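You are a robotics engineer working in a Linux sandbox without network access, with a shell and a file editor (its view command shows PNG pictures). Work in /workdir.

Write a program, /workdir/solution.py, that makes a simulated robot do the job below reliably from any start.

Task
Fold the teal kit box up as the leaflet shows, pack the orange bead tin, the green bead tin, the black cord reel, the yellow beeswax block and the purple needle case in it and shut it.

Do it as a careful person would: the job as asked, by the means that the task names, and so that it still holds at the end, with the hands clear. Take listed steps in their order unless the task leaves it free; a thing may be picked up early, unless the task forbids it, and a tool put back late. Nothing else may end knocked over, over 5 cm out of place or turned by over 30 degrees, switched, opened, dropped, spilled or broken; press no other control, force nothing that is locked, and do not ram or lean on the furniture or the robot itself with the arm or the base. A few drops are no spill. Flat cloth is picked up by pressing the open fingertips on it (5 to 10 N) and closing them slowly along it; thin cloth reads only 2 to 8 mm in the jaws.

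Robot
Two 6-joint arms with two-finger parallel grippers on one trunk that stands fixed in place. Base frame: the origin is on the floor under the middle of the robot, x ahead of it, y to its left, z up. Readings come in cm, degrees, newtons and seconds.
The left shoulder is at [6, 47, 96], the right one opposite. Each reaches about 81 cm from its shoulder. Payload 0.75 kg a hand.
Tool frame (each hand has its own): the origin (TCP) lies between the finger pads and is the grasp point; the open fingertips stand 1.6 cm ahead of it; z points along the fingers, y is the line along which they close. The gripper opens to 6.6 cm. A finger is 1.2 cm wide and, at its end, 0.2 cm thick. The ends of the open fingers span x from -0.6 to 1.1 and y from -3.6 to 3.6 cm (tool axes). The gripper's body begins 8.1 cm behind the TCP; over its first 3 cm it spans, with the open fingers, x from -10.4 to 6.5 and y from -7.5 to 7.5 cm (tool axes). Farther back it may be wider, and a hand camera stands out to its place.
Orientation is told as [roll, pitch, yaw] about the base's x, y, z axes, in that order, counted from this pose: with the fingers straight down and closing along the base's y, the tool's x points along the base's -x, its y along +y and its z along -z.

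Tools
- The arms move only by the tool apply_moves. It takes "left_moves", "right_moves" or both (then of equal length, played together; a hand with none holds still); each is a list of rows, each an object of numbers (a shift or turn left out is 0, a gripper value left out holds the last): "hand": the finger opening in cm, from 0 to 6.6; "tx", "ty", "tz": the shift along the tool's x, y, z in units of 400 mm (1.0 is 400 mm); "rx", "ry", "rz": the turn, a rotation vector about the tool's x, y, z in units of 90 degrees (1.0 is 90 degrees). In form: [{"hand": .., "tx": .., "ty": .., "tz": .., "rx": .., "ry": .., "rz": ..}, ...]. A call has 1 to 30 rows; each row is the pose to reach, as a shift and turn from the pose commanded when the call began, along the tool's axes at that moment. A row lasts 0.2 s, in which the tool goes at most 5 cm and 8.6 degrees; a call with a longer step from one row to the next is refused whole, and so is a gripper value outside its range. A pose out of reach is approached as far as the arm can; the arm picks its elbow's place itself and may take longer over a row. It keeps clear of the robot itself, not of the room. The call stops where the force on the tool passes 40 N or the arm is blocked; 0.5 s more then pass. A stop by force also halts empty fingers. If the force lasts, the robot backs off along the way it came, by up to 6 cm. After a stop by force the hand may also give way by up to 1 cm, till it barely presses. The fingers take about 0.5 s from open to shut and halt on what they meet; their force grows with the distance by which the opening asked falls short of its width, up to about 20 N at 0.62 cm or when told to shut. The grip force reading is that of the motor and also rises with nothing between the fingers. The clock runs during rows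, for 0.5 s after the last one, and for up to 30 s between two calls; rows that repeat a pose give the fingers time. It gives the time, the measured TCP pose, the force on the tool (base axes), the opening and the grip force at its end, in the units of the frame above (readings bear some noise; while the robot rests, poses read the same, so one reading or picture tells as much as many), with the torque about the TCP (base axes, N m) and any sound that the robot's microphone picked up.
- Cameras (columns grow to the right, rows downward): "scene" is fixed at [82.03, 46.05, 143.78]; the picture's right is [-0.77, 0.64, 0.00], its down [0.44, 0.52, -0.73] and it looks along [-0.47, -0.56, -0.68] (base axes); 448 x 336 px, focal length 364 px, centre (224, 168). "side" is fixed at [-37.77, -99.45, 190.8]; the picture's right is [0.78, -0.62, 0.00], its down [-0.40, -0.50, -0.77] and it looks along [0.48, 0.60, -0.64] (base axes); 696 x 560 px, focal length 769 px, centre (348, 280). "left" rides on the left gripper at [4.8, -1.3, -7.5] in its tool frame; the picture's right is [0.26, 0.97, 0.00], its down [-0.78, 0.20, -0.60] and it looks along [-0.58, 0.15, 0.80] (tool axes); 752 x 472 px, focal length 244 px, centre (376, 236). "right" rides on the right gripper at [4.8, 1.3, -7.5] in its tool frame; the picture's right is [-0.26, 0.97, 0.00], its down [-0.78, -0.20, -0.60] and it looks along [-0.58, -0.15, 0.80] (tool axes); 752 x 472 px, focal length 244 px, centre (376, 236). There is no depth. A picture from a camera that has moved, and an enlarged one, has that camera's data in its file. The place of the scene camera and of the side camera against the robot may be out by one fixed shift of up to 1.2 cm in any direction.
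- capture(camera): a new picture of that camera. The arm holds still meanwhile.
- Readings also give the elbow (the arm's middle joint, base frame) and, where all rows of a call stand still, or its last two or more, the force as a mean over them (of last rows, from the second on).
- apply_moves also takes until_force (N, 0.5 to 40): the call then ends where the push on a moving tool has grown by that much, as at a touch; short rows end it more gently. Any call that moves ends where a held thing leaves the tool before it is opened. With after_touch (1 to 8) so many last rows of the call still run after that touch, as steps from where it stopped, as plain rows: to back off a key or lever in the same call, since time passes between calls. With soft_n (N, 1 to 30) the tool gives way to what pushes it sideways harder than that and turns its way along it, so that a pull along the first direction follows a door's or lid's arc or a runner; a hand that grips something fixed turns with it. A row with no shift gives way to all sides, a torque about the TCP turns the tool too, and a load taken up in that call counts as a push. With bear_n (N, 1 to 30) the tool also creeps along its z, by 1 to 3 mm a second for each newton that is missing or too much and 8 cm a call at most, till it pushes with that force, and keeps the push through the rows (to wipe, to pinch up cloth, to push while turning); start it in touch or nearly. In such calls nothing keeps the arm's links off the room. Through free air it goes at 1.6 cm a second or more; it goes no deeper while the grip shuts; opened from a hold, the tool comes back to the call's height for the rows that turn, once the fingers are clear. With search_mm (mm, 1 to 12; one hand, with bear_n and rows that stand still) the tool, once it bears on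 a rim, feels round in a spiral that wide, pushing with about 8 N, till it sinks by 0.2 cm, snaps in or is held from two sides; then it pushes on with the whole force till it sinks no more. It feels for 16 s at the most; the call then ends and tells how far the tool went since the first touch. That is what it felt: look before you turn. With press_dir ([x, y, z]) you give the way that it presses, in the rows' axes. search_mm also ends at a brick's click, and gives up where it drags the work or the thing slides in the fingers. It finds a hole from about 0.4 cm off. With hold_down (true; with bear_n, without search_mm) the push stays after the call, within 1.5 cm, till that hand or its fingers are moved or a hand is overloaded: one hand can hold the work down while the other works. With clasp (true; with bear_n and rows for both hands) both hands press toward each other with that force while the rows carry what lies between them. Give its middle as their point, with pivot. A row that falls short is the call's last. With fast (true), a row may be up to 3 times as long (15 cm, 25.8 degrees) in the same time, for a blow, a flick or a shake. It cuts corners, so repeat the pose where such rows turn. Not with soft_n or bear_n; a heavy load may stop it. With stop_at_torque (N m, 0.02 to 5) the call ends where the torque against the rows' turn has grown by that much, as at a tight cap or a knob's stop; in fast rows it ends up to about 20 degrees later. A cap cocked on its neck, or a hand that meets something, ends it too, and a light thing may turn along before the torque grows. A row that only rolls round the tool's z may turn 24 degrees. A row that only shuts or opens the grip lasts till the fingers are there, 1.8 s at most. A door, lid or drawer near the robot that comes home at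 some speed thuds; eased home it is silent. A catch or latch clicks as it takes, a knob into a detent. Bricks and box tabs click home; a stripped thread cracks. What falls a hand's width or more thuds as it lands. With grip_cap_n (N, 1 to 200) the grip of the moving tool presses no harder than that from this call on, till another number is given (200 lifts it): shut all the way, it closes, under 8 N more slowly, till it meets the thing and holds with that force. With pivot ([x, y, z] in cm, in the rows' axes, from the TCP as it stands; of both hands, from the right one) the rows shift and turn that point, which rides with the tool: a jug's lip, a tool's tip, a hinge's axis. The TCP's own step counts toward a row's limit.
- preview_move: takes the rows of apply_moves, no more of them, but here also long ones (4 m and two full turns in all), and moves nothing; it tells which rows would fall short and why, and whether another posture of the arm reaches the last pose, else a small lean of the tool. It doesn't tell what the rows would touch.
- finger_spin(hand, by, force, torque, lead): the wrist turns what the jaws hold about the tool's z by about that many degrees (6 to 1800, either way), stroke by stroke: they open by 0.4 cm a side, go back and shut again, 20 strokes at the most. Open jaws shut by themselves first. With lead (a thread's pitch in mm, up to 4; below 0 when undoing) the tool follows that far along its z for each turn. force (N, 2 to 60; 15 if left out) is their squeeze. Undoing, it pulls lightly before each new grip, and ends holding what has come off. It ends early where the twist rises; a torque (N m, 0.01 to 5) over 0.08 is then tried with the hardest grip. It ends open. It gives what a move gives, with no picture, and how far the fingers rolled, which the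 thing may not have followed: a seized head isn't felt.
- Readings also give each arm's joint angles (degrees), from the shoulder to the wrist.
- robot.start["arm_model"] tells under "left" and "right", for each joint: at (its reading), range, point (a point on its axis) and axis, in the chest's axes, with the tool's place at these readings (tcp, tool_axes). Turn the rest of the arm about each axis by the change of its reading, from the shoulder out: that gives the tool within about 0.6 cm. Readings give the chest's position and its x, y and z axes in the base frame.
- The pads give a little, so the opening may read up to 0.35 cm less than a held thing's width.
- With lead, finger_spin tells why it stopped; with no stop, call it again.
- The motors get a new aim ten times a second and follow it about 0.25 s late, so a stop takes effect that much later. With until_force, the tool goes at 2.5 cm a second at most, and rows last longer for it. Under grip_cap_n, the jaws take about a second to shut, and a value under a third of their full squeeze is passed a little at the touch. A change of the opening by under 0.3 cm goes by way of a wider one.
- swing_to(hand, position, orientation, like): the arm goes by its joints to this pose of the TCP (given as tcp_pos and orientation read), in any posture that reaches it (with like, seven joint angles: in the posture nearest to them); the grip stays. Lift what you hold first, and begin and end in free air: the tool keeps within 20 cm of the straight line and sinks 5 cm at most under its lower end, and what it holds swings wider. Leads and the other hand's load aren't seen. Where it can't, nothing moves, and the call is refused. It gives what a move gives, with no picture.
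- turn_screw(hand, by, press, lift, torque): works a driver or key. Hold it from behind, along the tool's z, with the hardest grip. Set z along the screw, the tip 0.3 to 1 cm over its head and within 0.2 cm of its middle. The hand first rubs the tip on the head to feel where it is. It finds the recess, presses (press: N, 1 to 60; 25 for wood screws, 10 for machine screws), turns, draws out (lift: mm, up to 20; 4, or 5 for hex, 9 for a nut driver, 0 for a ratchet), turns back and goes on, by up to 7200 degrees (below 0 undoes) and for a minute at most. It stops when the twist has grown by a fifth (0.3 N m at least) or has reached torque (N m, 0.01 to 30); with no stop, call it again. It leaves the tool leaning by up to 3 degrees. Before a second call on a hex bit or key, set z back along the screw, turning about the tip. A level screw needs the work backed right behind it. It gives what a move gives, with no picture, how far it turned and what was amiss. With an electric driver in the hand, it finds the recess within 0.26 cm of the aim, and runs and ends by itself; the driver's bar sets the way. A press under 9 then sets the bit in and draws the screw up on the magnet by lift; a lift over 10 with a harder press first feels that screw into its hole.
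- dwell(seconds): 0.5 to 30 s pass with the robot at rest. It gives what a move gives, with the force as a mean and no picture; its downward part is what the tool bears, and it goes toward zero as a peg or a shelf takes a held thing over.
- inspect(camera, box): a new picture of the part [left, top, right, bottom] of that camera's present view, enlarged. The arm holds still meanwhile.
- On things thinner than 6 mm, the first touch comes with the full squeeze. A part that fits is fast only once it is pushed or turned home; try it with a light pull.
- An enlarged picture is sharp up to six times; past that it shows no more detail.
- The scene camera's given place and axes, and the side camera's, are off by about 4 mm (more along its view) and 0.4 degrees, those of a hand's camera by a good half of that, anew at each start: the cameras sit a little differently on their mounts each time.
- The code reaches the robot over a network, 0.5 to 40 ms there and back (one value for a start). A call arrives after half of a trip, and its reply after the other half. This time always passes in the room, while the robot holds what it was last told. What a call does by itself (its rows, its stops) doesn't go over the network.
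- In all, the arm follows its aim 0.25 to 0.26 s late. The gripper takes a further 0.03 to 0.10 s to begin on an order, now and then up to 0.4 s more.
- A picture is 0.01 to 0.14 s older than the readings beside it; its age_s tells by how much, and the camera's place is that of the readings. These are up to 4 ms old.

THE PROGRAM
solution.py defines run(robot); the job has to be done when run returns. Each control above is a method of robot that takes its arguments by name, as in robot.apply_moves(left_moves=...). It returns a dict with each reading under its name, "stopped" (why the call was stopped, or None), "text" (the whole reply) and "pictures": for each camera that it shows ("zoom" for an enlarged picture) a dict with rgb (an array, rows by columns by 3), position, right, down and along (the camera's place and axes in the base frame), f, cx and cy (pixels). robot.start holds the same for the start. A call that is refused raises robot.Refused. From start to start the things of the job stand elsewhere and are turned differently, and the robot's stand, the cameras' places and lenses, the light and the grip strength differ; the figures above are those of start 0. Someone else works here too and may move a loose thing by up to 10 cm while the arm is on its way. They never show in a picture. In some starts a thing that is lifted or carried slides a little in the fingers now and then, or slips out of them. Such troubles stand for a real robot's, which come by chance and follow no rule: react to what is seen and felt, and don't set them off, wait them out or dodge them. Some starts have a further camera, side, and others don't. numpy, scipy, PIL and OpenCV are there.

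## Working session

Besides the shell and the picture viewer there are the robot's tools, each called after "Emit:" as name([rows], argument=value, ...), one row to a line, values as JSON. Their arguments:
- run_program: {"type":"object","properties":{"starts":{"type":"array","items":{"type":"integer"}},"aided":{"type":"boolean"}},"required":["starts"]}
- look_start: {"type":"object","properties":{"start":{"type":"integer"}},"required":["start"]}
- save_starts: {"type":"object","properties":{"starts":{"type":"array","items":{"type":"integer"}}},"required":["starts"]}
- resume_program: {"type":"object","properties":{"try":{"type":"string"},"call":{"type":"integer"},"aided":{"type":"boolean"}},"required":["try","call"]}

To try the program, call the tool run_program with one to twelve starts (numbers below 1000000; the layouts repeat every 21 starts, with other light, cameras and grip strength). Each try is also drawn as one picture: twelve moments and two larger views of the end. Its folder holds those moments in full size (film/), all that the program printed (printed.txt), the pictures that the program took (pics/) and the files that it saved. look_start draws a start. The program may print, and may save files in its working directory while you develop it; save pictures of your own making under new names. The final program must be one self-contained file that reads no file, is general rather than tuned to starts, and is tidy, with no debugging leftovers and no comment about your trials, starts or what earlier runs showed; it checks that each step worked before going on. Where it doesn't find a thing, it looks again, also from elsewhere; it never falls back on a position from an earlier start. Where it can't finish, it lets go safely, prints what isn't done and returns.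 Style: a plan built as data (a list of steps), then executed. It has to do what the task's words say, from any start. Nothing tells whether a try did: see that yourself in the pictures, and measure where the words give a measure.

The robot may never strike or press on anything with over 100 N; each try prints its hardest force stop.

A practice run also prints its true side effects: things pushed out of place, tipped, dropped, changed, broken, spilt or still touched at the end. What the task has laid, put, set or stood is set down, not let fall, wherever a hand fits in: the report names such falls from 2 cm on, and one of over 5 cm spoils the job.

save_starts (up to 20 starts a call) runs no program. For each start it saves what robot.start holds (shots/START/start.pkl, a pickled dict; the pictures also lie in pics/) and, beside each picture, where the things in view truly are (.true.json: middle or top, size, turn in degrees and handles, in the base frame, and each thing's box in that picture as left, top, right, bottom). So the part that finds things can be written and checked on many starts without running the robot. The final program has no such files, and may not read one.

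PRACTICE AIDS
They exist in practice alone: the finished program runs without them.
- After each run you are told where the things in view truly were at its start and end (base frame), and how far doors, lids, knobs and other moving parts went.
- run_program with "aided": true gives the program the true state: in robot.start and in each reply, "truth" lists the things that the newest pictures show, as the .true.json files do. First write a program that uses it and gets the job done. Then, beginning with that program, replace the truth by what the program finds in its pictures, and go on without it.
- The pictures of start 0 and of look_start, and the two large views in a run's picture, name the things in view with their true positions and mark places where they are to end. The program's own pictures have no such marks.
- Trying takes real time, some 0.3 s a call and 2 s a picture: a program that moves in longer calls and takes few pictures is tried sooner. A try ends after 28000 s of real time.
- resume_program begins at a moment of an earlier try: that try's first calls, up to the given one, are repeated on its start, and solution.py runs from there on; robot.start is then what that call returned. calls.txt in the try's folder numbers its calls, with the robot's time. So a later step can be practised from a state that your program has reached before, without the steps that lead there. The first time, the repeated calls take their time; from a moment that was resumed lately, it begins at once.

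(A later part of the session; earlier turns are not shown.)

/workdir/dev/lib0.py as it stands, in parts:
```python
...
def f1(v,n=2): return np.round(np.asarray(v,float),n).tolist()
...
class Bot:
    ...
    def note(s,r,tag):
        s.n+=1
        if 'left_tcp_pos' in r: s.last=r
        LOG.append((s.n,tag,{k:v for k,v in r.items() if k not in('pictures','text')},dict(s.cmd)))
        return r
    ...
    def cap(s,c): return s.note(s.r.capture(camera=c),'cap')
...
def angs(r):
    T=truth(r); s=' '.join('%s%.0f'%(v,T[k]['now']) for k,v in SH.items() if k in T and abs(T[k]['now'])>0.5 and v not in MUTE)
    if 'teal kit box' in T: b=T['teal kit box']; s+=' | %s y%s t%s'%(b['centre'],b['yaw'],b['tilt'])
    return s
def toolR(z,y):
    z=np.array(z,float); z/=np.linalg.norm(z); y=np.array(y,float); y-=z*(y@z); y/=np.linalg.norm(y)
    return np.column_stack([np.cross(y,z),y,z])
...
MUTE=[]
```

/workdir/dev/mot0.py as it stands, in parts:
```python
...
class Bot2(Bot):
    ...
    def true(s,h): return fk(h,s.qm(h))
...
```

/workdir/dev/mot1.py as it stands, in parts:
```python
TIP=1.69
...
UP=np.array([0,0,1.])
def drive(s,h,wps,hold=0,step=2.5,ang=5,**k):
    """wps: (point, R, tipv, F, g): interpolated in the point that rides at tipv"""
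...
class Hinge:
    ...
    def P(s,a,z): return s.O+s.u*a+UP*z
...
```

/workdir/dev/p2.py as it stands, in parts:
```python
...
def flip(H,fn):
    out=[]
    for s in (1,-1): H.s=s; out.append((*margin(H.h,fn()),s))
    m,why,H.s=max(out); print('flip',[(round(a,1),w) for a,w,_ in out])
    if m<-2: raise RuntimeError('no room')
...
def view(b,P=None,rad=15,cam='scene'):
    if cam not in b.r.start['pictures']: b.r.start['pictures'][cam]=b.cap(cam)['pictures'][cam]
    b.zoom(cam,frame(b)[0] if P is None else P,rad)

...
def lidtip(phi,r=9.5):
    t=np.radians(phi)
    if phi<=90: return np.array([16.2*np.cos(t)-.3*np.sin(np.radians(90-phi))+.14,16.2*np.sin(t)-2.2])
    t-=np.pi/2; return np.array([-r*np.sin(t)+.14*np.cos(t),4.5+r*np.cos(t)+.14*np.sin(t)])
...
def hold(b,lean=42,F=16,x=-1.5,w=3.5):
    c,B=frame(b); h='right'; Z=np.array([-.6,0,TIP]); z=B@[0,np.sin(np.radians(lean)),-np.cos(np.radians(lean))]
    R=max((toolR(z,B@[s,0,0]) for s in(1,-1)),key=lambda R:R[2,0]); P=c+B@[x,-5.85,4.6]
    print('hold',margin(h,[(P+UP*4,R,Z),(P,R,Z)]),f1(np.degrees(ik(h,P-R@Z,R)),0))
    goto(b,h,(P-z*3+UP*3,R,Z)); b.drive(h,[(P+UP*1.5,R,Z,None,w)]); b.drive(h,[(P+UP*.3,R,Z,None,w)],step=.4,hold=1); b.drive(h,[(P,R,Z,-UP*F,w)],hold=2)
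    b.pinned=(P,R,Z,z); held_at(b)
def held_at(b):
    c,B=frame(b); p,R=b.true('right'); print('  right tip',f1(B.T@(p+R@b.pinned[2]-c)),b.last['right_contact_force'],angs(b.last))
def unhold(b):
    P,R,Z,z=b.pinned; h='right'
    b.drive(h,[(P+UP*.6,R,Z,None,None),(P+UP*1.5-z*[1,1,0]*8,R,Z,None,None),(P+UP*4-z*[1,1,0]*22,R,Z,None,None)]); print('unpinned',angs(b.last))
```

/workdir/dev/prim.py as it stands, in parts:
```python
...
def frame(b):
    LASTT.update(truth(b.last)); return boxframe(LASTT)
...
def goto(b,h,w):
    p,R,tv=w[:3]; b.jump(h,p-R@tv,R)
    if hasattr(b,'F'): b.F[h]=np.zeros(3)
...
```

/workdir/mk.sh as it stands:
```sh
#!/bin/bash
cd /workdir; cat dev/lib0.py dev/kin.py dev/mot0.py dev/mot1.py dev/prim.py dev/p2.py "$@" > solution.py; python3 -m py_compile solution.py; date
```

```bash
cd /workdir && cat dev/p2.py; cat dev/e35.py
```

```text
import re
VERB=[]
def blockpts(xs,ys,zs): return [(x,y,z) for x in xs for y in ys for z in zs]
BODY=np.array(blockpts((-2.7,1.9),(-7.6,0,7.6),(-7.1,-9.9))+blockpts((4,6.6),(-3.3,3.3),(-6.8,-9.3))+blockpts((-11.9,-8),(-2.7,2.7),(-9.2,-13.6))+blockpts((-4.3,2.5),(-3,3),(-14,-18,-23)))
QLO=np.radians([-170,-100,5,-172,-102,-172]); QHI=np.radians([170,67,175,172,123,172])
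def margin(h,poses):
    m=9.; q0=None; why=''
    for P,R,tv,*_ in poses:
        p=P-R@tv; q=ik(h,p,R,q0)
        if q is None: return -99,'reach'
        if q0 is not None and abs(q-q0).max()>2.5: return -50,'wrap'
        q0=q; X=p+BODY@R.T
        c={'joint':np.degrees(min((q-QLO).min(),(QHI-q).min()))/5,'reach':59-np.linalg.norm(p-R[:,2]*HAND-shoulder(h)),'platform':np.maximum(X[:,0]-20.5,X[:,2]-83.5).min(),'leaflet':np.maximum(65+(X[:,2]-74)*.3-X[:,0],X[:,1]-22).min(),'mat':np.maximum(np.maximum(38-X[:,0],37-X[:,1]),X[:,2]-83).min()}
        k=min(c,key=c.get)
        if c[k]<m: m,why=c[k],k
    return m,why
def flip(H,fn):
    out=[]
    for s in (1,-1): H.s=s; out.append((*margin(H.h,fn()),s))
    m,why,H.s=max(out); print('flip',[(round(a,1),w) for a,w,_ in out])
    if m<-2: raise RuntimeError('no room')
def resync(b,h): b.cmd[h]=b.pose(h); b.qd[h]=b.qm(h); b.des[h]=b.true(h); b.dir[h]*=0; b.F[h]=np.zeros(3)
def bear(b,h,wps,n,hold=0,chunk=10,goon=False,**k):
    out=[(P-R@tv,R,g) for P,R,tv,_,g in wps]; out+=[out[-1]]*hold
    while out:
        p0,Ra=b.des[h]; pc,Rc=b.cmd[h]; off=pc-p0; D=Rc@Ra.T
        ps,out=out[:chunk],out[chunk:]
        rows=b.rows(h,[(p+off,D@R,g) for p,R,g in ps])
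        r=b.note(b.r.apply_moves(**{h+'_moves':rows},bear_n=n,press_dir=f1(Rc.T@-UP,3),hold_down=True,**k),'bear')
        b.cmd[h]=(ps[-1][0]+off,D@ps[-1][1]); b.des[h]=ps[-1][:2]
        if VERB: VERB[0]()
        if r['stopped']:
            print('STOPPED',r['stopped'][:70]); resync(b,h); m=re.search(r'row (\d+)',r['stopped'])
            if not(goon and m and 'held' in r['stopped']): break
            i=int(m[1])-1; b.des[h]=ps[max(0,i-1)][:2]; out=ps[max(i,1):]+out
    return r
def rel(b,h,wps,**k):
    p0,Ra=b.des[h]; pc,Rc=b.cmd[h]; off=pc-p0; D=Rc@Ra.T
    r=b.play(h,[(P-R@tv+off,D@R,g) for P,R,tv,_,g in wps],**k); P,R,tv=wps[-1][:3]; b.des[h]=(P-R@tv,R)
    if r['stopped']: resync(b,h)
    return r
def edge(L,th): t=np.radians(th); return np.array([L*np.cos(t)+.14*np.sin(t),.14+L*np.sin(t)-.14*np.cos(t)])
def tips(H):
    b,h=H.b,H.h; p,R=b.true(h); w=H.w(); M=np.array([H.u,UP])
    return M@(p+R@[0,H.s*w/2,TIP]-H.O),M@(p+R@[0,-H.s*w/2,TIP]-H.O)
def grip(H): return H.b.last[H.h+'_gripper_force']
def logged(b,H,names,f):
    log=[]; VERB[:]=[lambda:log.append('%s(w%.2f g%.0f)'%('/'.join('%.0f'%now(b,n) for n in names),H.w(),grip(H)))]
    r=f(); VERB[:]=[]; print(names[0],*log); return r
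def leave(b,h,wide=6.6,up=8,slow=False):
    p,R=b.des[h]; w=b.last[h+'_gripper_width']; z=np.zeros(3)
    rel(b,h,[(p+UP*t*2,R,z,0,w+(wide-w)*t) for t in(.25,.5,.75,1)]+[(p+UP*(2+(up-2)*t),R,z,0,wide) for t in(.33,.67,1)])
def crack(b,h,O,u,L,names,tops=(17,30),N=26,G=15,Y=.3,w=6.3,dwell=0,over=0):
    c,B=frame(b); H=Hinge(b,h,c+B@O,B@u); t0=-4.5; L=edge(L,sum(now(b,n) for n in names))[0]; x=L+.5
    flip(H,lambda:[H.A(x-w,z,t,w) for z in(0,8) for t in (-4,15,max(tops))])
    goto(b,h,H.Bf(x+over,8,t0,w)); b.drive(h,[H.Bf(x+over,5,t0,w,g=w),H.Bf(x,1.,t0,w)]); b.drive(h,[H.Bf(x,.15,t0,w)],hold=1,step=.4)
    bear(b,h,[H.Bf(x,0,t0,w)],2,hold=2)
    for k in range(4):
        d=tips(H)[1][0]-(L-.1)
        if d<.1: break
        d=min(d+.7,1.4) if k==0 else .5
        bear(b,h,[H.Bf(x-d*t,0,t0,w) for t in(.3,.6,1)],2,hold=2); x-=d
    f=-2.3; a=x-w; H.st('slid')
    bear(b,h,[H.Bf(x,0,t,w) for t in (-3.7,-3,-2.6)]+[H.A(a,.3,f,w)],10,hold=1)
    bear(b,h,[H.A(a,.3,f,w)],N,hold=3)
    for n,top in enumerate(tops):
        order=H.w()-(G/33 if n==0 else .62)
        for k in range(4):
            bear(b,h,[H.A(a,.3,f,w,g=order)],N,hold=2); H.st('tight')
            if grip(H)>G-4: break
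            order-=max(.31,(G-grip(H))/33); f+=.3
        w=H.w()
        r=logged(b,H,names,lambda:bear(b,h,[H.A(a,zA(t),t,w-.6*(max(t,0)/32)**2) for t in np.arange(f+1.5,top+.1,1.5)],N,hold=1,chunk=7))
        if n+1==len(tops) or r['stopped']: break
        f=-1.8; wo=min(6.6,w+.3); bear(b,h,[H.A(a,zA(t),t,wo,g=wo) for t in np.linspace(top,f,int(top/5)+2)],N,hold=1,goon=True); H.st('back')
    if dwell: b.note(b.r.dwell(seconds=dwell),'dwell'); H.st('dwelt')
    leave(b,h); H.st('up')
def roll(b,h,O,u,L,names,top=140,dwell=0,th0=48):
    c,B=frame(b); H=Hinge(b,h,c+B@O,B@u); e=edge(L,sum(now(b,n) for n in names)); f=th0-90; w=3.4
    zb=max(.35,e[1]-1.9); x=e[0]-(e[1]-zb)/np.tan(np.radians(th0-5))-.2
    flip(H,lambda:[H.Bf(x+3,6,f,w),H.Bf(e[0]+1,0,f,w)]+[held(H,t,2.5,0) for t in(48,70,90,115,top)])
    goto(b,h,H.Bf(x+3,6,f,w)); b.drive(h,[H.Bf(e[0]+1.2,1.2+zb,f,w,g=w)]); b.drive(h,[H.Bf(e[0]+.6,zb,f,w),H.Bf(x,zb,f,w)],hold=1,step=.4); H.st('scoop')
    s=max(2.2,min(L-1.1,x+.1)); b.drive(h,[H.Bf(x,zb,f,w,g=0)],hold=2); H.st('grip')
    if H.w()>.1:
        b.drive(h,[held(H,th0,s,0),held(H,top,s,0)],hold=1,ang=6); H.st('over')
        if dwell: b.note(b.r.dwell(seconds=dwell),'dwell')
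        b.drive(h,[held(H,88,s,0),held(H,88,s,0,3),held(H,88,9,0)],ang=7); H.st('free')
    else: b.drive(h,[H.Bf(x+3,6,f,w,g=w)])
def carry(b,h,sx,c1,yaw1):
    c,B=frame(b); H=Hinge(b,h,c+B@[sx*8.65,0,0],B@[sx,0,0]); B1=rv([0,0,yaw1]); H1=Hinge(b,h,np.array([*c1,74.])+B1@[sx*8.65,0,0],B1@[sx,0,0])
    H.s=H1.s=min((1,-1),key=lambda s:max(abs(ik(h,K.O+UP*4,toolR(-UP,-K.u*s))[5]) for K in (H,H1)))
    goto(b,h,held(H,90,9,0)); b.drive(h,[held(H,84,7,0,4),held(H,84,2.8,0)],hold=1); b.drive(h,[held(H,84,2.8,0,0)],hold=2); H.st('grip')
    b.drive(h,[held(H,90,3,0),held(H1,90,3,0)],hold=2,ang=7); b.drive(h,[held(H1,88,2.8,0,3),held(H1,88,2.8,0),held(H1,88,9,0)]); H1.st('carried'); b.cap(h)
def ear(b,h,sx,sy,N=14,A=(2.0,-3.0),dwell=0):
    name=('left' if sx<0 else 'right')+(' front' if sy<0 else ' back')+' ear'
    c,B=frame(b); O=c+B@[sx*8.65,sy*6.1,0]; I=B@[-sx,0,0]; Fw=B@[0,sy,0]; A=np.array(A); PA=O+I*A[0]+Fw*A[1]
    path=np.array([(-2.1,2.1),(-1.1,2.75),(.3,3.2),(1.9,2.9),(3.2,1.3),(3.6,-.6),(3.2,-1.9),A+(.55,.3)])
    t=np.r_[0,np.cumsum(np.linalg.norm(np.diff(path,axis=0),axis=1))]; tt=np.linspace(0,t[-1],200); Bs=np.c_[np.interp(tt,t,path[:,0]),np.interp(tt,t,path[:,1])]-A
    ws=np.minimum(6.6,np.linalg.norm(Bs,axis=1)); an=np.unwrap(np.arctan2(Bs[:,1],Bs[:,0])); keep=[0]
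    lean=np.interp(range(200),[0,50,170,199],[-18,-18,12,12]); phi=np.interp(range(200),[0,120,199],[9,10,3])
    for i in range(200):
        if np.hypot(np.degrees(an[i]-an[keep[-1]]),lean[i]-lean[keep[-1]])>5 or abs(ws[i]-ws[keep[-1]])>.45 or i==199: keep.append(i)
    def pose(i,s,z=.3,g=None):
        u=I*np.cos(an[i])+Fw*np.sin(an[i]); lat=I*np.sin(an[i])-Fw*np.cos(an[i])
        R=rv(np.cross(u,UP)*phi[i])@rv(np.cross(UP,lat)*lean[i])@toolR(-UP,-u*s); return (PA+UP*(z+.6*abs(np.sin(np.radians(lean[i])))),R,np.array([0,s*ws[i]/2,TIP]),None,g)
    def cost(s):
        q=np.array([ik(h,PA+UP*2,pose(i,s)[1])[5] for i in keep]); return np.abs(np.unwrap(q)).max()
    H=Hinge(b,h,O,I); flip(H,lambda:[pose(i,H.s) for i in keep]); s=H.s
    goto(b,h,pose(0,s,8)); b.drive(h,[pose(0,s,6,6.6),pose(0,s,1.5),pose(0,s)],hold=1); bear(b,h,[pose(0,s)],N,hold=3); H.st('down')
    g=6.6; rows=[]
    for i in keep[1:]:
        if abs(ws[i]-g)>.3: g=ws[i]
        rows.append(pose(i,s,.3,g))
    logged(b,H,[name,name.split()[0]+' side'],lambda:bear(b,h,rows,N,hold=2,goon=True,chunk=6))
    if dwell: b.note(b.r.dwell(seconds=dwell),'dwell')
    back=[i for i in keep if ws[i]>3.6][-1]
    rel(b,h,[pose(i,s,.3+2.5*(k+1)/len(keep[keep.index(back):]),ws[i]) for k,i in enumerate(keep[keep.index(back):][::-1])]+[pose(back,s,z) for z in(4.5,7,9)]); H.st('up')

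def run(robot):
    b=Bot2(robot,DQ9); b.F={h:np.zeros(3) for h in SIDE}; b.cap('side'); frame(b); b.cap('scene'); frame(b); b.cap('left')
    try: main(b,'left')
    finally: b.save()
def view(b,P=None,rad=15,cam='scene'):
    if cam not in b.r.start['pictures']: b.r.start['pictures'][cam]=b.cap(cam)['pictures'][cam]
    b.zoom(cam,frame(b)[0] if P is None else P,rad)

def lever(b,h,O,u,a,path,names,N=18,dwell=0,f0=-3):
    """A pinned at a; path: (tilt, opening) pairs"""
    c,B=frame(b); H=Hinge(b,h,c+B@O,B@u); w=6.6
    flip(H,lambda:[H.A(a,9,f0,w),H.A(a,0,f0,w)]+[H.A(a,.3,*p) for p in path])
    goto(b,h,H.A(a,10,f0,w)); b.drive(h,[H.A(a,1.5,f0,w,g=w)]); b.drive(h,[H.A(a,.5,f0,w)],hold=1,step=.5); bear(b,h,[H.A(a,.3,f0,w)],N,hold=3); H.st('down')
    rows=[]; g=w; p0=np.array([f0,w])
    for p in path:
        n=int(max(abs(p[0]-p0[0])/2.5,abs(p[1]-p0[1])/.16,1))
        for t in np.arange(1,n+1)/n:
            f,o=p0+(p-p0)*t
            if abs(o-g)>.305: g=o
            rows.append(H.A(a,zA(f),f,o,g=g))
        p0=np.array(p)
    logged(b,H,names,lambda:bear(b,h,rows,N,hold=1,chunk=4,goon=True)); H.st('end')
    if dwell: b.note(b.r.dwell(seconds=dwell),'dwell')
    f=path[-1][0]; bear(b,h,[H.A(a,zA(t),t,o,g=o) for t,o in zip(np.linspace(f,f*.4,6),np.linspace(g+.4,6.6,6))],N,goon=True)
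    leave(b,h,up=10); H.st('up')
def outer(chain,th):
    """outer corner of the free edge, and the last panel's direction"""
    p=np.array([0,.14]); t=0
    for L,share in chain: t+=np.radians(th*share); d=np.array([np.cos(t),np.sin(t)]); p=p+L*d
    return p+.14*np.array([d[1],-d[0]]),d
def strokepath(chain,a,rest,goal,cap=40,squeeze=.25,inset=1.2):
    A=np.array([a,.35]); E,_=outer(chain,rest); f=-2.; v=E-A; d0=v@[np.sin(np.radians(2)),1]; out=[]
    for th in np.arange(rest,goal+1,2.):
        E,d=outer(chain,th); v=E-A
        if th<cap+85:
            f=min(cap,np.degrees(np.arctan2(v[1],v[0])-np.arcsin(min(1,d0/np.linalg.norm(v))))) if f<cap else cap
            t=np.radians(f); w=v@[np.cos(t),np.sin(t)]-.087*(v@[-np.sin(t),np.cos(t)])
        else:
            v=E-d*inset-A; f=np.clip(np.degrees(np.arctan2(v[1],v[0])),5,cap); t=np.radians(f); n=np.array([d[1],-d[0]]); w=((E-A)@n)/(n@[np.cos(t),np.sin(t)])
        out.append((f,max(0,w-squeeze)))
    return out
def stroke(b,h,O,u,chain,names,goal,amax=9,N=22,dwell=0,cap=40,rest=None,**k):
    if rest is None: rest=sum(now(b,n) for n in names)-2
    a=max(outer(chain,rest)[0][0]-6.35,-amax); path=strokepath(chain,a,rest,goal,cap,**k)
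    c,B=frame(b); H=Hinge(b,h,c+B@O,B@u); w=6.6; f0=-2
    flip(H,lambda:[H.A(a,9,f0,w),H.A(a,0,f0,w)]+[H.A(a,.3,*p) for p in path[::4]])
    goto(b,h,H.A(a,10,f0,w)); b.drive(h,[H.A(a,1.5,f0,w,g=w)]); b.drive(h,[H.A(a,.5,f0,w)],hold=1,step=.5); bear(b,h,[H.A(a,.3,f0,w)],N,hold=4); H.st('down a=%.1f'%a)
    g=w; rows=[]; p0=(f0,w)
    for f,o in path:
        n=int(np.ceil(max(abs(f-p0[0])/2.5,abs(o-p0[1])/.2,.1)))
        for t in np.arange(1,n+1)/n:
            ff,oo=p0[0]+(f-p0[0])*t,p0[1]+(o-p0[1])*t
            if g-oo>.15: g=max(0,min(g-.31,oo))
            rows.append(H.A(a,zA(ff),ff,oo+.2,g=g))
        p0=(f,o)
    logged(b,H,names,lambda:bear(b,h,rows,N,hold=2,chunk=6,goon=True)); H.st('end')
    if dwell: b.note(b.r.dwell(seconds=dwell),'dwell')
    o=np.linspace(g+.5,6.6,int((6.6-g)/.5)+3); bear(b,h,[H.A(a,zA(t),t,x,g=min(x,6.6)) for t,x in zip(np.linspace(f,min(f,12),len(o)),o)],N,goon=True,chunk=30)
    leave(b,h,up=10); H.st('up')
TOP=[(.65,.7),(4.15,.3)]
def strokepath(chain,a,rest,goal,cap=42,squeeze=.25,inset=1.2):
    A=np.array([a,.35]); E,_=outer(chain,rest); v=E-A; d0=v@[np.sin(np.radians(2)),1]; out=[]
    for th in np.arange(rest,goal+1,2.):
        E,d=outer(chain,th); v=E-A; f=np.degrees(np.arctan2(v[1],v[0])-np.arcsin(min(1,d0/np.linalg.norm(v))))
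        f=min(cap,max(f,np.interp(th,[rest,115],[-2,cap])))
        if th>115: f=np.clip(np.degrees(np.arctan2(*(v-d*inset)[::-1])),5,cap)
        t=np.radians(f); e=np.array([np.cos(t),np.sin(t)]); n=np.array([d[1],-d[0]]); w=v@e-.087*(v@[-e[1],e[0]])
        if th>f+70: w=max(w,(v@n)/(n@e))
        out.append((f,max(0,w-squeeze)))
    return out
def pinch(b,h,O,u,chain,names,top=140,dwell=0,th0=None,deep=2.2):
    rest=sum(now(b,n) for n in names); c,B=frame(b); H=Hinge(b,h,c+B@O,B@u); e,_=outer(chain,rest)
    th0=th0 or min(90,max(68,rest+35)); f=th0-90; w=4.; t0=np.radians(th0)
    zb=max(.3,e[1]-deep*np.sin(t0)); d=(e[1]-zb)/np.sin(t0); x=e[0]-(e[1]-zb)/np.tan(t0-np.radians(5))-.2
    def at(th,lag,g=None):
        E,_=outer(chain,th-lag); t=np.radians(th); P=E-d*np.array([np.cos(t),np.sin(t)])+[0,.2]
        return H.Bf(P[0],P[1],th-90,.3+d*np.tan(np.radians(lag)),g=g)
    flip(H,lambda:[H.Bf(x+2,8,f,w),H.Bf(e[0]+1,0,f,w)]+[at(t,0) for t in np.linspace(th0,top,5)])
    goto(b,h,H.Bf(e[0]+2,e[1]+6,f,w)); b.drive(h,[H.Bf(e[0]+1,1.2+zb,f,w,g=w)]); b.drive(h,[H.Bf(e[0]+.6,zb,f,w),H.Bf(x,zb,f,w)],hold=1,step=.4); H.st('scoop d=%.1f'%d)
    wc=.3+d*np.tan(np.radians(th0-rest)); b.drive(h,[H.Bf(x,zb,f,(w+wc)/2,g=(w+wc)/2),H.Bf(x,zb,f,wc,g=wc),H.Bf(x,zb+.2,f,wc,g=0)],hold=1); H.st('grip')
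    lag=lambda:min(th0-rest,np.degrees(np.arctan(max(0,H.w()-.3)/d)))
    for th in np.linspace(th0,top,4):
        if H.w()<.1: break
        b.drive(h,[at(th,lag()*.7)],ang=6); H.st('%.0f'%th)
    if dwell: b.note(b.r.dwell(seconds=dwell),'dwell')
    end=max(th0,.58*top); t=np.radians(end); p=at(end,0); b.drive(h,[p,at(end,0,3.5),(p[0]+(H.u*np.cos(t)+UP*np.sin(t))*5+UP*2,*p[1:])],ang=7); H.st('free')
def defl(b,h,P,R,tv,F):
    q=ik(h,P-R@tv,R,b.qd[h]); _,_,O,Z=chain(h,q); tau=np.array([Z[j]@np.cross(P-O[j],F) for j in range(6)])/100
    return fk(h,q-b.dq[h]-sag(h,q)+tau/KJ)
def defl2(b,h,P,R,tv,F,F1):
    p,Q=defl(b,h,P,R,tv,F); p1,Q1=defl(b,h,P,R,tv,F1)
    return p+UP*((p1+Q1@tv)[2]-(p+Q@tv)[2]),Q
def bear(b,h,wps,n,hold=0,chunk=10,goon=False,pull=np.zeros(3),**k):
    out=list(wps)+[wps[-1]]*hold; F1=-UP*n+pull
    while out:
        p0,Ra=b.des[h]; pc,Rc=b.cmd[h]; tv0=getattr(b,'tv',out[0][2]); F0=b.F[h]
        pd,Rd=defl2(b,h,p0+Ra@tv0,Ra,tv0,F0,F1); off=pc-pd; D=Rc@Rd.T
        ps,out=out[:chunk],out[chunk:]; qs=[]
        for i,(P,R,tv,_,g) in enumerate(ps):
            F=F0+(F1-F0)*min(1,(i+1)/min(3,len(ps))); p,Rq=defl2(b,h,P,R,tv,F,F1); qs.append((p+off,D@Rq,g))
        opt=dict(bear_n=n,press_dir=f1(Rc.T@-UP,3),hold_down=True) if n else {}
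        r=b.note(b.r.apply_moves(**{h+'_moves':b.rows(h,qs)},**opt,**k),'bear')
        b.cmd[h]=qs[-1][:2]; b.des[h]=(P-R@tv,R); b.tv=tv; b.F[h]=F1; b.qd[h]=ik(h,*b.des[h],b.qd[h])
        if VERB: VERB[0]()
        if r['stopped']:
            print('STOPPED',r['stopped'][:70]); resync(b,h); m=re.search(r'row (\d+)',r['stopped'])
            if not(goon and m and 'held' in r['stopped']): break
            i=int(m[1])-1; P,R,tv=ps[max(0,i-1)][:3]; b.des[h]=(P-R@tv,R); out=ps[max(i,1):]+out
    return r
def leave(b,h,wide=6.6,up=8,slow=False):
    p,R=b.des[h]; w=b.last[h+'_gripper_width']; tv=b.tv; p=p+R@tv
    bear(b,h,[(p+UP*t*2,R,tv,0,w+(wide-w)*t) for t in(.25,.5,.75,1)]+[(p+UP*(2+(up-2)*t),R,tv,0,wide) for t in(.33,.67,1)],0)
def stroke(b,h,O,u,chain,names,goal,amax=9,N=22,dwell=0,cap=40,rest=None,over=0,pull=3,**k):
    if rest is None: rest=sum(now(b,n) for n in names)-2
    a=max(outer(chain,rest)[0][0]-6.35,-amax); path=strokepath(chain,a,rest,goal,cap,**k)
    c,B=frame(b); H=Hinge(b,h,c+B@O,B@u); w=6.6; f0=-2; pull=-H.u*pull
    flip(H,lambda:[H.A(a,9,f0,w),H.A(a,0,f0,w)]+[H.A(a,.3,*p) for p in path[::4]])
    goto(b,h,H.A(a+over,10,f0,w)); b.drive(h,[H.A(a+over,5,f0,w,g=w),H.A(a,1.5,f0,w)]); b.drive(h,[H.A(a,.5,f0,w)],hold=1,step=.5); bear(b,h,[H.A(a,.3,f0,w)],N,hold=4); H.st('down a=%.1f'%a)
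    g=w; log=[]; i=0
    while i<len(path):
        am=tips(H)[0][0]; real=strokepath(chain,am,rest,goal,cap,**k); rows=[]
        for j in range(i,min(len(path),i+5)):
            f=path[j][0]; o=np.interp(f,*np.array(real).T) if f<min(cap,real[-1][0])-.1 else real[j][1]
            if g-o>.15: g=max(0,min(g-.31,o))
            rows.append(H.A(a,zA(f),f,o+.2,g=g))
        i+=5; r=bear(b,h,rows,N,goon=True,pull=pull); log.append('%s(a%.2f w%.2f/%.2f g%.0f)'%('/'.join('%.0f'%now(b,n) for n in names),tips(H)[0][0],H.w(),g,grip(H)))
    print(*log); H.st('end')
    if dwell: b.note(b.r.dwell(seconds=dwell),'dwell')
    o=np.linspace(g+.5,6.6,int((6.6-g)/.5)+4); bear(b,h,[H.A(a,zA(t),t,x,g=min(x,6.6)) for t,x in zip(np.linspace(f,min(f,12),len(o)),o)],N,goon=True,chunk=30)
    leave(b,h,up=10); H.st('up')
def wallpt(a1,a2,a3,r,off=.14):
    t=np.radians(np.cumsum([a1,a2,a3])); D=np.c_[np.cos(t),np.sin(t)]
    return np.array([0,.14])+np.array([4.3,.65,r])@D+off*np.array([D[2,1],-D[2,0]])
def rollover(b,h,top=140,r=2.7,F=8,drag=1.):
    c,B=frame(b); H=Hinge(b,h,c+B@[0,-6.4,0],B@[0,-1,0]); A0=np.array([now(b,n) for n in('front wall','wall top','inner wall')]); th=A0.sum()
    A1=A0+(top-th)*np.array([.35,.55,.1]); A2=A0+(174-th)*np.array([.42,.5,.08]); f=th-90; Z=np.array([0,0,TIP])
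    mid=lambda A,r,g=None,F=0:(H.P(*wallpt(*A,r,0)),H.R(A.sum()-90),Z,-UP*F,g)
    flip(H,lambda:[mid(A0,9),mid(A0,r),mid(A1,r),H.A(0,1.5,0,1)])
    goto(b,h,mid(A0,9)); b.drive(h,[mid(A0,7,3.5),mid(A0,r)],hold=1); b.drive(h,[mid(A0,r,0)],hold=2); H.st('grip')
    b.drive(h,[mid(A1,r,F=2)],hold=1); H.st('turned'); P=wallpt(*A1,r); P2=wallpt(*A2,r)-[drag*.6,0]; f=top-90
    b.drive(h,[H.Bf(*P,f,.6,4,.6),H.Bf(*P,f-4,1.4,5,1.4),H.Bf(*(P*.8+P2*.2),f-12,2.4,5,2.4),H.Bf(*(P*.6+P2*.4),f-22,2.8,6,2.8)]); H.st('opened')
    b.drive(h,[H.Bf(*P2,3,2.8,F)],hold=1); H.st('level')
    b.drive(h,[H.Bf(*P2,3,w,F,w) for w in(2.1,1.4,.7,0)],hold=1); H.st('shut')
    b.drive(h,[H.A(*P2,5,w,F,w) for w in np.arange(.6,4.9,.6)],hold=1); H.st('swapped')
    for a3,w in((20,4.2),(35,3.5),(50,2.9),(65,2.1),(80,1.3)):
        P=wallpt(90,90,a3,r)-[drag,0]; b.drive(h,[H.A(*P,0,w,F*np.cos(np.radians(a3))+2,w)],hold=1,step=.5); H.st('down%d'%a3)
    b.drive(h,[H.A(*(wallpt(90,90,90,r)-[drag,0]),0,.9,2,0)],hold=3); H.st('squeeze'); print(b.last['text'][-300:])
    b.drive(h,[H.A(*(wallpt(90,90,90,r)-[drag,0]),0,.9,0,4)],hold=1); b.drive(h,[H.A(-1.8,10,0,.9)]); H.st('up')
def rollover(b,h,top=143,r=2.3,F=8,drag=1.5):
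    c,B=frame(b); H=Hinge(b,h,c+B@[0,-6.4,0],B@[0,-1,0]); A0=np.array([now(b,n) for n in('front wall','wall top','inner wall')]); th=A0.sum()
    A1=A0+(top-th)*np.array([.3,.6,.1]); A2=np.array([84,86,10]); Z=np.array([0,0,TIP])
    mid=lambda A,r,g=None,F=0:(H.P(*wallpt(*A,r,0)),H.R(A.sum()-90),Z,-UP*F,g)
    flip(H,lambda:[mid(A0,9),mid(A0,r),mid(A1,r),H.A(0,1.5,0,1)])
    goto(b,h,mid(A0,9)); b.drive(h,[mid(A0,7,3.5),mid(A0,r)],hold=1); b.drive(h,[mid(A0,r,0)],hold=2); H.st('grip')
    b.drive(h,[mid(A1,r,F=2)],hold=1); H.st('turned'); P=wallpt(*A1,r); P2=wallpt(*A2,r)-[drag,0]; f=top-90
    L=lambda t:P+(P2-P)*[t,t*t]
    b.drive(h,[H.Bf(*L(.1),f,.6,3,.6),H.Bf(*L(.2),f-4,1.4,4,1.4),H.Bf(*L(.35),f-12,2.4,4,2.4),H.Bf(*L(.5),f-22,2.8,5,2.8)]); H.st('opened')
    b.drive(h,[H.Bf(*L(.75),10,2.8,6)]); H.st('more')
    b.drive(h,[H.Bf(*P2,-12,2.8,F)],hold=1); H.st('level')
    b.drive(h,[H.Bf(*P2,-12,w,F,w) for w in(2.1,1.4,.7,0)],hold=1); H.st('shut')
    b.drive(h,[H.A(*P2,30,0,F)]); H.st('rolled'); b.drive(h,[H.A(*P2,30,w,F,w) for w in np.arange(.4,5.3,.6)],hold=1); H.st('swapped')
    for a3,w in((20,4.6),(35,3.9),(50,3.1),(65,2.2),(80,1.3)):
        P=wallpt(90,90,a3,r)-[drag,0]; b.drive(h,[H.A(*P,10 if a3==20 else 0,w,F*np.cos(np.radians(a3))+1,w)],hold=1,step=.5); H.st('down%d'%a3)
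    b.drive(h,[H.A(*(wallpt(90,90,90,r)-[drag,0]),0,.9,2,0)],hold=3); H.st('squeeze')
    b.drive(h,[H.A(*(wallpt(90,90,90,r)-[drag,0]),0,.9,0,4)],hold=1); b.drive(h,[H.A(-1.8,10,0,.9)]); H.st('up')
def carry(b,h,at,u,path):
    c,B=frame(b); Hs=[Hinge(b,h,c+B@at,B@u,flip=False)]+[Hinge(b,h,np.array([x,y,74.])+rv([0,0,yaw])@at,rv([0,0,yaw])@u,flip=False) for x,y,yaw in path]
    def poses(s):
        for K in Hs: K.s=s
        return [held(K,90,3,0) for K in Hs]
    s=max((1,-1),key=lambda s:margin(h,poses(s))[0]); print('carry',margin(h,poses(s))); H,H1=Hs[0],Hs[-1]
    goto(b,h,held(H,90,9,0)); b.drive(h,[held(H,90,7,0,3),held(H,90,2.8,0)],hold=1); b.drive(h,[held(H,90,2.8,0,0)],hold=2); H.st('grip')
    b.drive(h,poses(s),hold=2,ang=7); b.drive(h,[held(H1,90,2.8,0,3),held(H1,90,2.8,0),held(H1,90,9,0)]); H1.st('carried'); b.cap(h); print(angs(b.last))
bear0=bear
def bear(b,h,wps,n,**k):
    out=[]; p0,Ra=b.des[h]
    for P,R,tv,F,g in wps:
        P0=p0+Ra@tv; w=Rot.from_matrix(Ra.T@R).as_rotvec(); m=int(max(1,np.ceil(np.degrees(np.linalg.norm(w))/6.5),np.ceil(np.linalg.norm(P-P0)/3.2)))
        out+=[(P0+(P-P0)*i/m,Ra@Rot.from_rotvec(w*i/m).as_matrix(),tv,F,g) for i in range(1,m+1)]; p0,Ra=P-R@tv,R
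    return bear0(b,h,out,n,**k)
def pin(b,lean=22,F=12):
    c,B=frame(b); h='right'; Z=np.array([0,0,TIP]); z=B@[0,np.sin(np.radians(lean)),-np.cos(np.radians(lean))]
    R=max((toolR(z,B@[s,0,0]) for s in(1,-1)),key=lambda R:R[2,0]); P=c+B@[-8.65,-2.7,2.4]
    print('pin',margin(h,[(P-z*9,R,Z),(P,R,Z)]),f1(np.degrees(ik(h,P-R@Z,R)),0))
    goto(b,h,(P-z*7+UP*3,R,Z)); b.drive(h,[(P-z*5,R,Z,None,3),(P,R,Z,None,3)],hold=1); b.drive(h,[(P,R,Z,None,0)],hold=2); b.drive(h,[(P,R,Z,-UP*F,0)],hold=1)
    print('pinned',b.last['right_gripper_width'],b.last['right_contact_force'],angs(b.last)); b.pinned=(P,R,Z,z)
def unpin(b):
    P,R,Z,z=b.pinned; h='right'
    b.drive(h,[(P,R,Z,None,0),(P,R,Z,None,1.4),(P,R,Z,None,1.4),(P-z*4,R,Z,None,None),(P-z*5-z*[1,1,0]*30,R,Z,None,None)]); print('unpinned',angs(b.last))
def lidtip(phi,r=9.5):
    t=np.radians(phi)
    if phi<=90: return np.array([16.2*np.cos(t)-.3*np.sin(np.radians(90-phi))+.14,16.2*np.sin(t)-2.2])
    t-=np.pi/2; return np.array([-r*np.sin(t)+.14*np.cos(t),4.5+r*np.cos(t)+.14*np.sin(t)])
def ear2(b,h,sx,sy,N=14,A=(1.7,-4.0),dwell=15):
    name=('left' if sx<0 else 'right')+(' front' if sy<0 else ' back')+' ear'
    c,B=frame(b); O=c+B@[sx*8.65,sy*6.1,0]; I=B@[-sx,0,0]; Fw=B@[0,sy,0]; A=np.array(A); PA=O+I*A[0]+Fw*A[1]
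    path=np.array([(3.3,2.2),(3.7,.6),(3.7,-1),(3.2,-2.6),A+(.5,.25)])
    t=np.r_[0,np.cumsum(np.linalg.norm(np.diff(path,axis=0),axis=1))]; tt=np.linspace(0,t[-1],200); Bs=np.c_[np.interp(tt,t,path[:,0]),np.interp(tt,t,path[:,1])]-A
    ws=np.minimum(6.6,np.linalg.norm(Bs,axis=1)); an=np.unwrap(np.arctan2(Bs[:,1],Bs[:,0])); keep=[0]
    lean=np.interp(range(200),[0,199],[12,20]); phi=np.interp(range(200),[0,150,199],[10,8,-4])
    for i in range(200):
        if np.hypot(np.degrees(an[i]-an[keep[-1]]),lean[i]-lean[keep[-1]])>5 or abs(ws[i]-ws[keep[-1]])>.45 or i==199: keep.append(i)
    def pose(i,s,z=.3,g=None):
        u=I*np.cos(an[i])+Fw*np.sin(an[i]); lat=I*np.sin(an[i])-Fw*np.cos(an[i])
        R=rv(np.cross(u,UP)*phi[i])@rv(np.cross(UP,lat)*lean[i])@toolR(-UP,-u*s); return (PA+UP*(z+.6*abs(np.sin(np.radians(lean[i])))),R,np.array([0,s*ws[i]/2,TIP]),None,g)
    H=Hinge(b,h,O,I); flip(H,lambda:[pose(i,H.s) for i in keep]); s=H.s
    goto(b,h,pose(0,s,8)); b.drive(h,[pose(0,s,6,6.6),pose(0,s,1.5),pose(0,s)],hold=1); bear(b,h,[pose(0,s)],N,hold=3); H.st('down')
    g=6.6; rows=[]
    for i in keep[1:]:
        if abs(ws[i]-g)>.3: g=ws[i]
        rows.append(pose(i,s,.3,g))
    logged(b,H,[name,name.split()[0]+' side'],lambda:bear(b,h,rows,N,hold=2,goon=True,chunk=6))
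    if dwell: b.note(b.r.dwell(seconds=dwell),'dwell')
    bear(b,h,[pose(i,s,.3,ws[i]) for i in keep[::-1]],N,goon=True,chunk=30); leave(b,h); H.st('up'); b.cap(h)
def hold(b,lean=42,F=16,x=-1.5,w=3.5):
    c,B=frame(b); h='right'; Z=np.array([-.6,0,TIP]); z=B@[0,np.sin(np.radians(lean)),-np.cos(np.radians(lean))]
    R=max((toolR(z,B@[s,0,0]) for s in(1,-1)),key=lambda R:R[2,0]); P=c+B@[x,-5.85,4.6]
    print('hold',margin(h,[(P+UP*4,R,Z),(P,R,Z)]),f1(np.degrees(ik(h,P-R@Z,R)),0))
    goto(b,h,(P-z*3+UP*3,R,Z)); b.drive(h,[(P+UP*1.5,R,Z,None,w)]); b.drive(h,[(P+UP*.3,R,Z,None,w)],step=.4,hold=1); b.drive(h,[(P,R,Z,-UP*F,w)],hold=2)
    b.pinned=(P,R,Z,z); held_at(b)
def held_at(b):
    c,B=frame(b); p,R=b.true('right'); print('  right tip',f1(B.T@(p+R@b.pinned[2]-c)),b.last['right_contact_force'],angs(b.last))
def unhold(b):
    P,R,Z,z=b.pinned; h='right'
    b.drive(h,[(P+UP*.6,R,Z,None,None),(P+UP*1.5-z*[1,1,0]*8,R,Z,None,None),(P+UP*4-z*[1,1,0]*22,R,Z,None,None)]); print('unpinned',angs(b.last))
MUTE[:]='LS RS LF RF FW WT IW'.split()
def main(b,h):
    hold(b); c,B=frame(b); H=Hinge(b,h,c+B@[0,6.4,0],B@[0,1,0]); Z=np.array([0,0,TIP]); FL=102
    def flap(phi,r,g=None,F=0):
        t=np.radians(phi); d=np.radians(min(138,phi+FL)); P=16.15*np.array([np.cos(t),np.sin(t)])+r*np.array([np.cos(d),np.sin(d)])+[0,.14]
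        return (H.P(*P),H.R(min(48,phi+FL-90)),Z,(H.u*np.cos(t)+UP*np.sin(t))*F,g)
    def push(phi,r=9,F=0,dx=0,dz=0):
        t=np.radians(phi); lean=np.interp(phi,[90,150],[12,22]); z=B@[0,-np.sin(np.radians(lean)),-np.cos(np.radians(lean))]
        R=max((toolR(z,B@[s,0,0]) for s in(1,-1)),key=lambda R:R[2,0])
        x,zz=lidtip(phi,r) if phi>90 else (16.25*np.cos(t)-.1,16.2*np.sin(t)-2.7)
        return (H.P(x+dx,zz+dz)+B@[1.5,0,0],R,np.array([.6,0,TIP]),-UP*F,3.5)
    def st(tag): b.cap('side'); p,R=b.true(h); print(tag,f1(B.T@(p+R@[.6,0,TIP]-c)),f1(B.T@b.last[h+'_contact_force'],0),angs(b.last),*[l for l in b.last['text'].split('\n') if 'sound' in l or 'hear' in l])
    flip(H,lambda:[flap(0,9),flap(0,2),flap(45,2)]); print(margin(h,[push(p) for p in range(20,181,20)]),[int(np.degrees(ik(h,P-R@tv,R)[4])) for P,R,tv,*_ in[push(p) for p in range(20,181,20)]])
    goto(b,h,flap(0,9)); b.drive(h,[flap(0,7,3),flap(0,1.8)],hold=1); b.drive(h,[flap(0,1.8,0)],hold=2); H.st('grip')
    b.drive(h,[flap(p,1.8,F=2) for p in range(0,26,5)],hold=1); st('half'); held_at(b); b.drive(h,[flap(p,1.8,F=2) for p in range(30,51,5)],hold=1); st('lifted'); held_at(b)
    b.drive(h,[flap(p,1.8) for p in range(45,19,-5)]+[flap(20,1.8,4),flap(20,1.8),flap(20,7)]); st('let go')
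    goto(b,h,push(22,dx=3,dz=12)); b.drive(h,[push(20,dx=2)]); b.cap(h)
    for p0,p1 in((20,50),(50,90),(90,130),(130,150)):
        b.drive(h,[push(p) for p in range(p0,p1+1,5)],hold=1); st(p1)
    held_at(b); b.cap(h); view(b,rad=15)
    for p in (156,162,168,174,180):
        b.drive(h,[push(p-3,F=2),push(p,F=3)],hold=1); st(p)
        if p==162: b.cap(h); view(b,rad=12); unhold(b)
    b.drive(h,[push(180,F=12)],hold=2); st('press'); view(b,rad=12)
    b.drive(h,[push(180),push(180,dz=10)],hold=1); st('up'); view(b,rad=12)
    b.note(b.r.dwell(seconds=10),'dwell'); st('later')
```

```bash
cd /workdir && cat dev/e34.py; ls runs | tail -5; cat runs/051*/printed.txt; ls runs/052*/ runs/052*/pics
```

```text
def main(b,h):
    if now(b,'left back ear')<80: ear2(b,h,1,1); ear2(b,h,-1,1); p,R=b.des[h]; b.jump(h,np.array([32,34,92.]),R)
    pin(b); c,B=frame(b); H=Hinge(b,h,c+B@[0,6.4,0],B@[0,1,0]); Z=np.array([0,0,TIP]); FL=now(b,'lid flap')
    def flap(phi,r,g=None,F=0):
        t=np.radians(phi); d=np.radians(min(138,phi+FL)); P=16.15*np.array([np.cos(t),np.sin(t)])+r*np.array([np.cos(d),np.sin(d)])+[0,.14]
        return (H.P(*P),H.R(min(48,phi+FL-90)),Z,(H.u*np.cos(t)+UP*np.sin(t))*F,g)
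    flip(H,lambda:[flap(0,9),flap(0,2),flap(45,2)]+[H.Bf(*lidtip(p),0 if p<100 else -10,6) for p in(20,60,90,130,180)])
    goto(b,h,flap(0,9)); b.drive(h,[flap(0,7,3),flap(0,1.8)],hold=1); b.drive(h,[flap(0,1.8,0)],hold=2); H.st('grip')
    b.drive(h,[flap(p,1.8,F=3) for p in range(0,26,5)],hold=1); b.cap('side'); H.st('half'); b.drive(h,[flap(p,1.8,F=3) for p in range(30,51,5)],hold=1); b.cap('side'); H.st('lifted')
    b.drive(h,[flap(p,1.8) for p in range(40,19,-5)]+[flap(20,1.8,4),flap(20,1.8),flap(20,7)]); b.cap('side'); H.st('let go')
    x,z=lidtip(22); b.drive(h,[H.Bf(x+2,z+9,0,6,g=6),H.Bf(x+2,z-.5,0,6)]); b.cap(h)
    for p0,p1 in((20,50),(50,90),(90,122)):
        b.drive(h,[H.Bf(*lidtip(p),0,6) for p in range(p0,p1+1,4)],hold=1); b.cap('side'); H.st('%d'%p1)
    b.drive(h,[H.Bf(*lidtip(p,r),0,6) for p,r in((126,9.2),(130,8.9))],hold=1); b.cap('side'); H.st('130'); view(b,rad=22); unpin(b)
    for p in (140,150,156,162,168,174,180):
        b.drive(h,[H.Bf(*lidtip(p-4,8.9),-10,6,2),H.Bf(*lidtip(p,8.9),-10,6,3)],hold=1); b.cap('side'); H.st('%d'%p)
        if p in(150,162): view(b,rad=12)
    b.drive(h,[H.Bf(*lidtip(180,8.9),-10,6,12)],hold=2); H.st('press'); view(b,rad=12)
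    b.drive(h,[H.Bf(*lidtip(180,8.9),-10,6,0),H.Bf(*(lidtip(180,8.9)+[0,10]),-10,6,0)],hold=1); b.cap('side'); H.st('up'); view(b,rad=12)
    b.note(b.r.dwell(seconds=10),'dwell'); b.cap(h); print(angs(b.last))
MUTE[:]='LS RS LF RF FW WT IW'.split()
048_start9
049_start9
050_start9
051_start9
052_start9
pin (np.float64(3.461941310558669), 'joint') [55.0, 50.0, 69.0, 23.0, 50.0, 115.0]
pinned 0.18 [2.3, 3.4, 22.7] LB84 FL103 | [41.4, 9.7, 74.2] y18.0 t0
flip [(np.float64(2.9), 'mat'), (np.float64(3.0), 'joint')]
10 grip A [15.63, 1.73] B [15.8, 1.77] F [-2.0, 3.0] w 0.18 33.1 LW88 RW102 FL102 | [41.4, 9.7, 74.2] y18.0 t0
12 half A [13.47, 8.48] B [13.62, 8.59] F [2.0, -2.0] w 0.18 32.6 LID10 LW88 RW102 FL98 | [41.4, 9.8, 74.2] y18.0 t0
14 lifted A [8.58, 14.19] B [8.7, 14.32] F [6.0, -6.0] w 0.18 32.9 LB86 LID9 LW88 RW102 FL80 | [41.4, 9.8, 74.3] y17.0 t1
16 let go A [9.66, 10.59] B [13.03, 12.72] F [-1.0, -2.0] w 3.99 0.0 LB84 LW88 RW102 FL101 | [41.4, 9.7, 74.2] y17.0 t0
20 50 A [4.92, 10.11] B [10.92, 10.09] F [6.0, -0.0] w 6.0 0.9 LB85 LID8 LW88 RW102 FL101 | [41.5, 9.6, 74.2] y17.0 t0
22 90 A [-5.69, 13.92] B [0.31, 13.93] F [9.0, 1.0] w 6.0 0.5 LB89 LID11 LW88 RW102 FL101 | [41.5, 9.6, 74.1] y17.0 t0
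24 122 A [-10.81, 12.73] B [-4.81, 12.77] F [12.0, 2.0] w 6.0 0.9 LB90 BW91 LID29 LW88 RW102 FL112 | [41.5, 9.6, 74.1] y17.0 t0
26 130 A [-11.52, 12.07] B [-5.43, 12.06] F [7.0, 8.0] w 6.09 3.7 LB90 BW91 LID34 LW88 RW102 FL119 | [41.5, 9.6, 74.1] y17.0 t0
unpinned BW46 LID15 LW88 RW102 FL103 | [45.7, -4.1, 74.1] y18.0 t0
31 140 A [-12.29, 9.91] B [-6.39, 9.02] F [-5.0, 0.0] w 5.97 0.1 BW46 LID15 LW88 RW102 FL103 | [45.7, -4.1, 74.1] y18.0 t0
33 150 A [-12.85, 8.92] B [-6.95, 8.03] F [9.0, 1.0] w 5.97 0.0 LB86 BW46 LID15 LW88 RW102 FL103 | [45.7, -4.1, 74.1] y18.0 t0
36 156 A [-13.25, 8.11] B [-7.31, 7.23] F [9.0, 2.0] w 6.0 0.5 LB86 BW46 LID15 LW88 RW102 FL103 | [45.8, -4.1, 74.1] y18.0 t0
38 162 A [-13.64, 7.29] B [-7.71, 6.39] F [10.0, 2.0] w 6.0 0.0 LB86 BW47 LID15 LW88 RW102 FL103 | [45.8, -4.1, 74.1] y18.0 t0
41 168 A [-13.97, 6.46] B [-8.04, 5.57] F [8.0, 2.0] w 6.0 0.2 LB86 BW47 LID15 LW88 RW102 FL103 | [45.8, -4.1, 74.1] y18.0 t0
43 174 A [-14.2, 5.71] B [-8.27, 4.78] F [8.0, 3.0] w 6.0 0.1 LB86 BW45 LID15 LW88 RW102 FL112 | [46.0, -4.8, 74.1] y18.0 t0
45 180 A [-14.28, 4.88] B [-8.39, 3.95] F [4.0, 3.0] w 5.97 0.1 LB85 BW40 LID15 LW88 RW102 FL117 | [46.5, -5.9, 74.2] y18.0 t0
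46 press A [-13.72, 3.07] B [-7.77, 2.3] F [2.0, 4.0] w 6.0 1.2 LB85 BW38 LID16 LW88 RW102 FL123 | [46.8, -7.4, 75.2] y19.0 t9
49 up A [-14.85, 15.78] B [-8.97, 14.75] F [0.0, -5.0] w 5.97 0.1 LB85 LID14 LW88 RW102 FL103 | [47.1, -7.1, 75.0] y16.0 t7
LB85 LID14 LW88 RW102 FL103 | [47.1, -7.1, 75.0] y16.0 t7
runs/052_start9/:
calls.txt
film
film.png
log.pkl
pics
printed.txt
solution.py

runs/052_start9/pics:
703_side.json
703_side.png
704_scene.json
704_scene.png
705_left.json
705_left.png
714_side.json
714_side.png
716_side.json
716_side.png
718_side.json
718_side.png
721_left.json
721_left.png
723_side.json
723_side.png
725_side.json
725_side.png
727_side.json
727_side.png
729_side.json
729_side.png
730_left.json
730_left.png
731_scene.json
731_scene.png
732_zoom.json
732_zoom.png
734_side.json
734_side.png
736_side.json
736_side.png
737_left.json
737_left.png
738_zoom.json
738_zoom.png
741_side.json
741_side.png
743_side.json
743_side.png
745_side.json
745_side.png
747_side.json
747_side.png
748_zoom.json
748_zoom.png
750_side.json
750_side.png
751_zoom.json
751_zoom.png
753_side.json
753_side.png
```

View /workdir/start0/pics/000_scene.png

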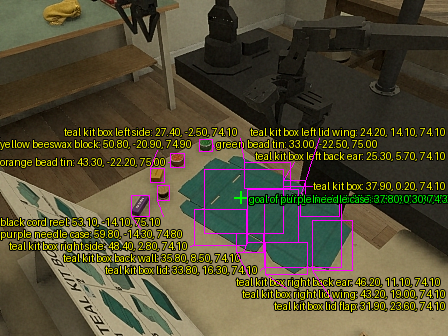

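```bash
cd /workdir && cat > dev/e36.py <<'EOF'
MUTE[:]='LS RS LF RF FW WT IW'.split()
def main(b,h):
    hold(b); c,B=frame(b); H=Hinge(b,h,c+B@[0,6.4,0],B@[0,1,0]); Z=np.array([0,0,TIP]); FL=102
    def flap(phi,r,g=None,F=0):
        t=np.radians(phi); tl=np.interp(phi,[0,36,90],[12,48,50]); d=np.radians(90+tl); P=16.15*np.array([np.cos(t),np.sin(t)])+r*np.array([np.cos(d),np.sin(d)])+[0,.14]
        return (H.P(*P)+B@[3,0,0],H.R(tl),Z,(H.u*np.cos(t)+UP*np.sin(t))*F,g)
    def push(phi,r=9,F=0,dx=0,dz=0):
        t=np.radians(phi); lean=np.interp(phi,[90,150],[12,22]); z=B@[0,-np.sin(np.radians(lean)),-np.cos(np.radians(lean))]
        R=max((toolR(z,B@[s,0,0]) for s in(1,-1)),key=lambda R:R[2,0])
        x,zz=lidtip(phi,r) if phi>90 else (16.25*np.cos(t)-.1,16.2*np.sin(t)-2.7)
        return (H.P(x+dx,zz+dz)+B@[1.5,0,0],R,np.array([.6,0,TIP]),-UP*F,3.5)
    def st(tag): b.cap('side'); p,R=b.true(h); print(tag,f1(B.T@(p+R@[.6,0,TIP]-c)),f1(B.T@b.last[h+'_contact_force'],0),angs(b.last),*[l for l in b.last['text'].split('\n') if 'sound' in l or 'hear' in l])
    flip(H,lambda:[flap(0,9),flap(0,2),flap(45,2),flap(90,2)])
    goto(b,h,flap(0,9)); b.drive(h,[flap(0,7,3),flap(0,1.8)],hold=1); b.drive(h,[flap(0,1.8,0)],hold=2); H.st('grip')
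    b.drive(h,[flap(p,1.8,F=2) for p in range(0,51,5)],hold=1); st('lifted'); b.drive(h,[flap(p,1.8,F=2) for p in range(55,76,5)],hold=1); st('75'); view(b,rad=22)
    b.drive(h,[flap(p,1.8,F=2) for p in range(80,93,4)],hold=1); st('92'); held_at(b); view(b,rad=22)
    b.drive(h,[flap(p,1.8) for p in range(85,49,-5)]+[flap(50,1.8,5),flap(50,1.8),flap(50,7)]); st('let go')
    goto(b,h,push(48,dx=3,dz=6)); b.drive(h,[push(46,dx=2)]); b.cap(h)
    for p0,p1 in((46,70),(70,90),(90,130),(130,150)):
        b.drive(h,[push(p) for p in range(p0,p1+1,4)],hold=1); st(p1)
    held_at(b); b.cap(h); view(b,rad=15); unhold(b)
    for p in (156,162,168,174,180):
        b.drive(h,[push(p-3,F=2),push(p,F=3)],hold=1); st(p)
        if p==162: b.cap(h); view(b,rad=12)
    b.drive(h,[push(180,F=12)],hold=2); st('press'); view(b,rad=12)
    b.drive(h,[push(180),push(180,dz=10)],hold=1); st('up'); view(b,rad=12)
    b.note(b.r.dwell(seconds=10),'dwell'); st('later')
EOF
./mk.sh dev/e36.py
```

```text
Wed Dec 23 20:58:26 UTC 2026
```

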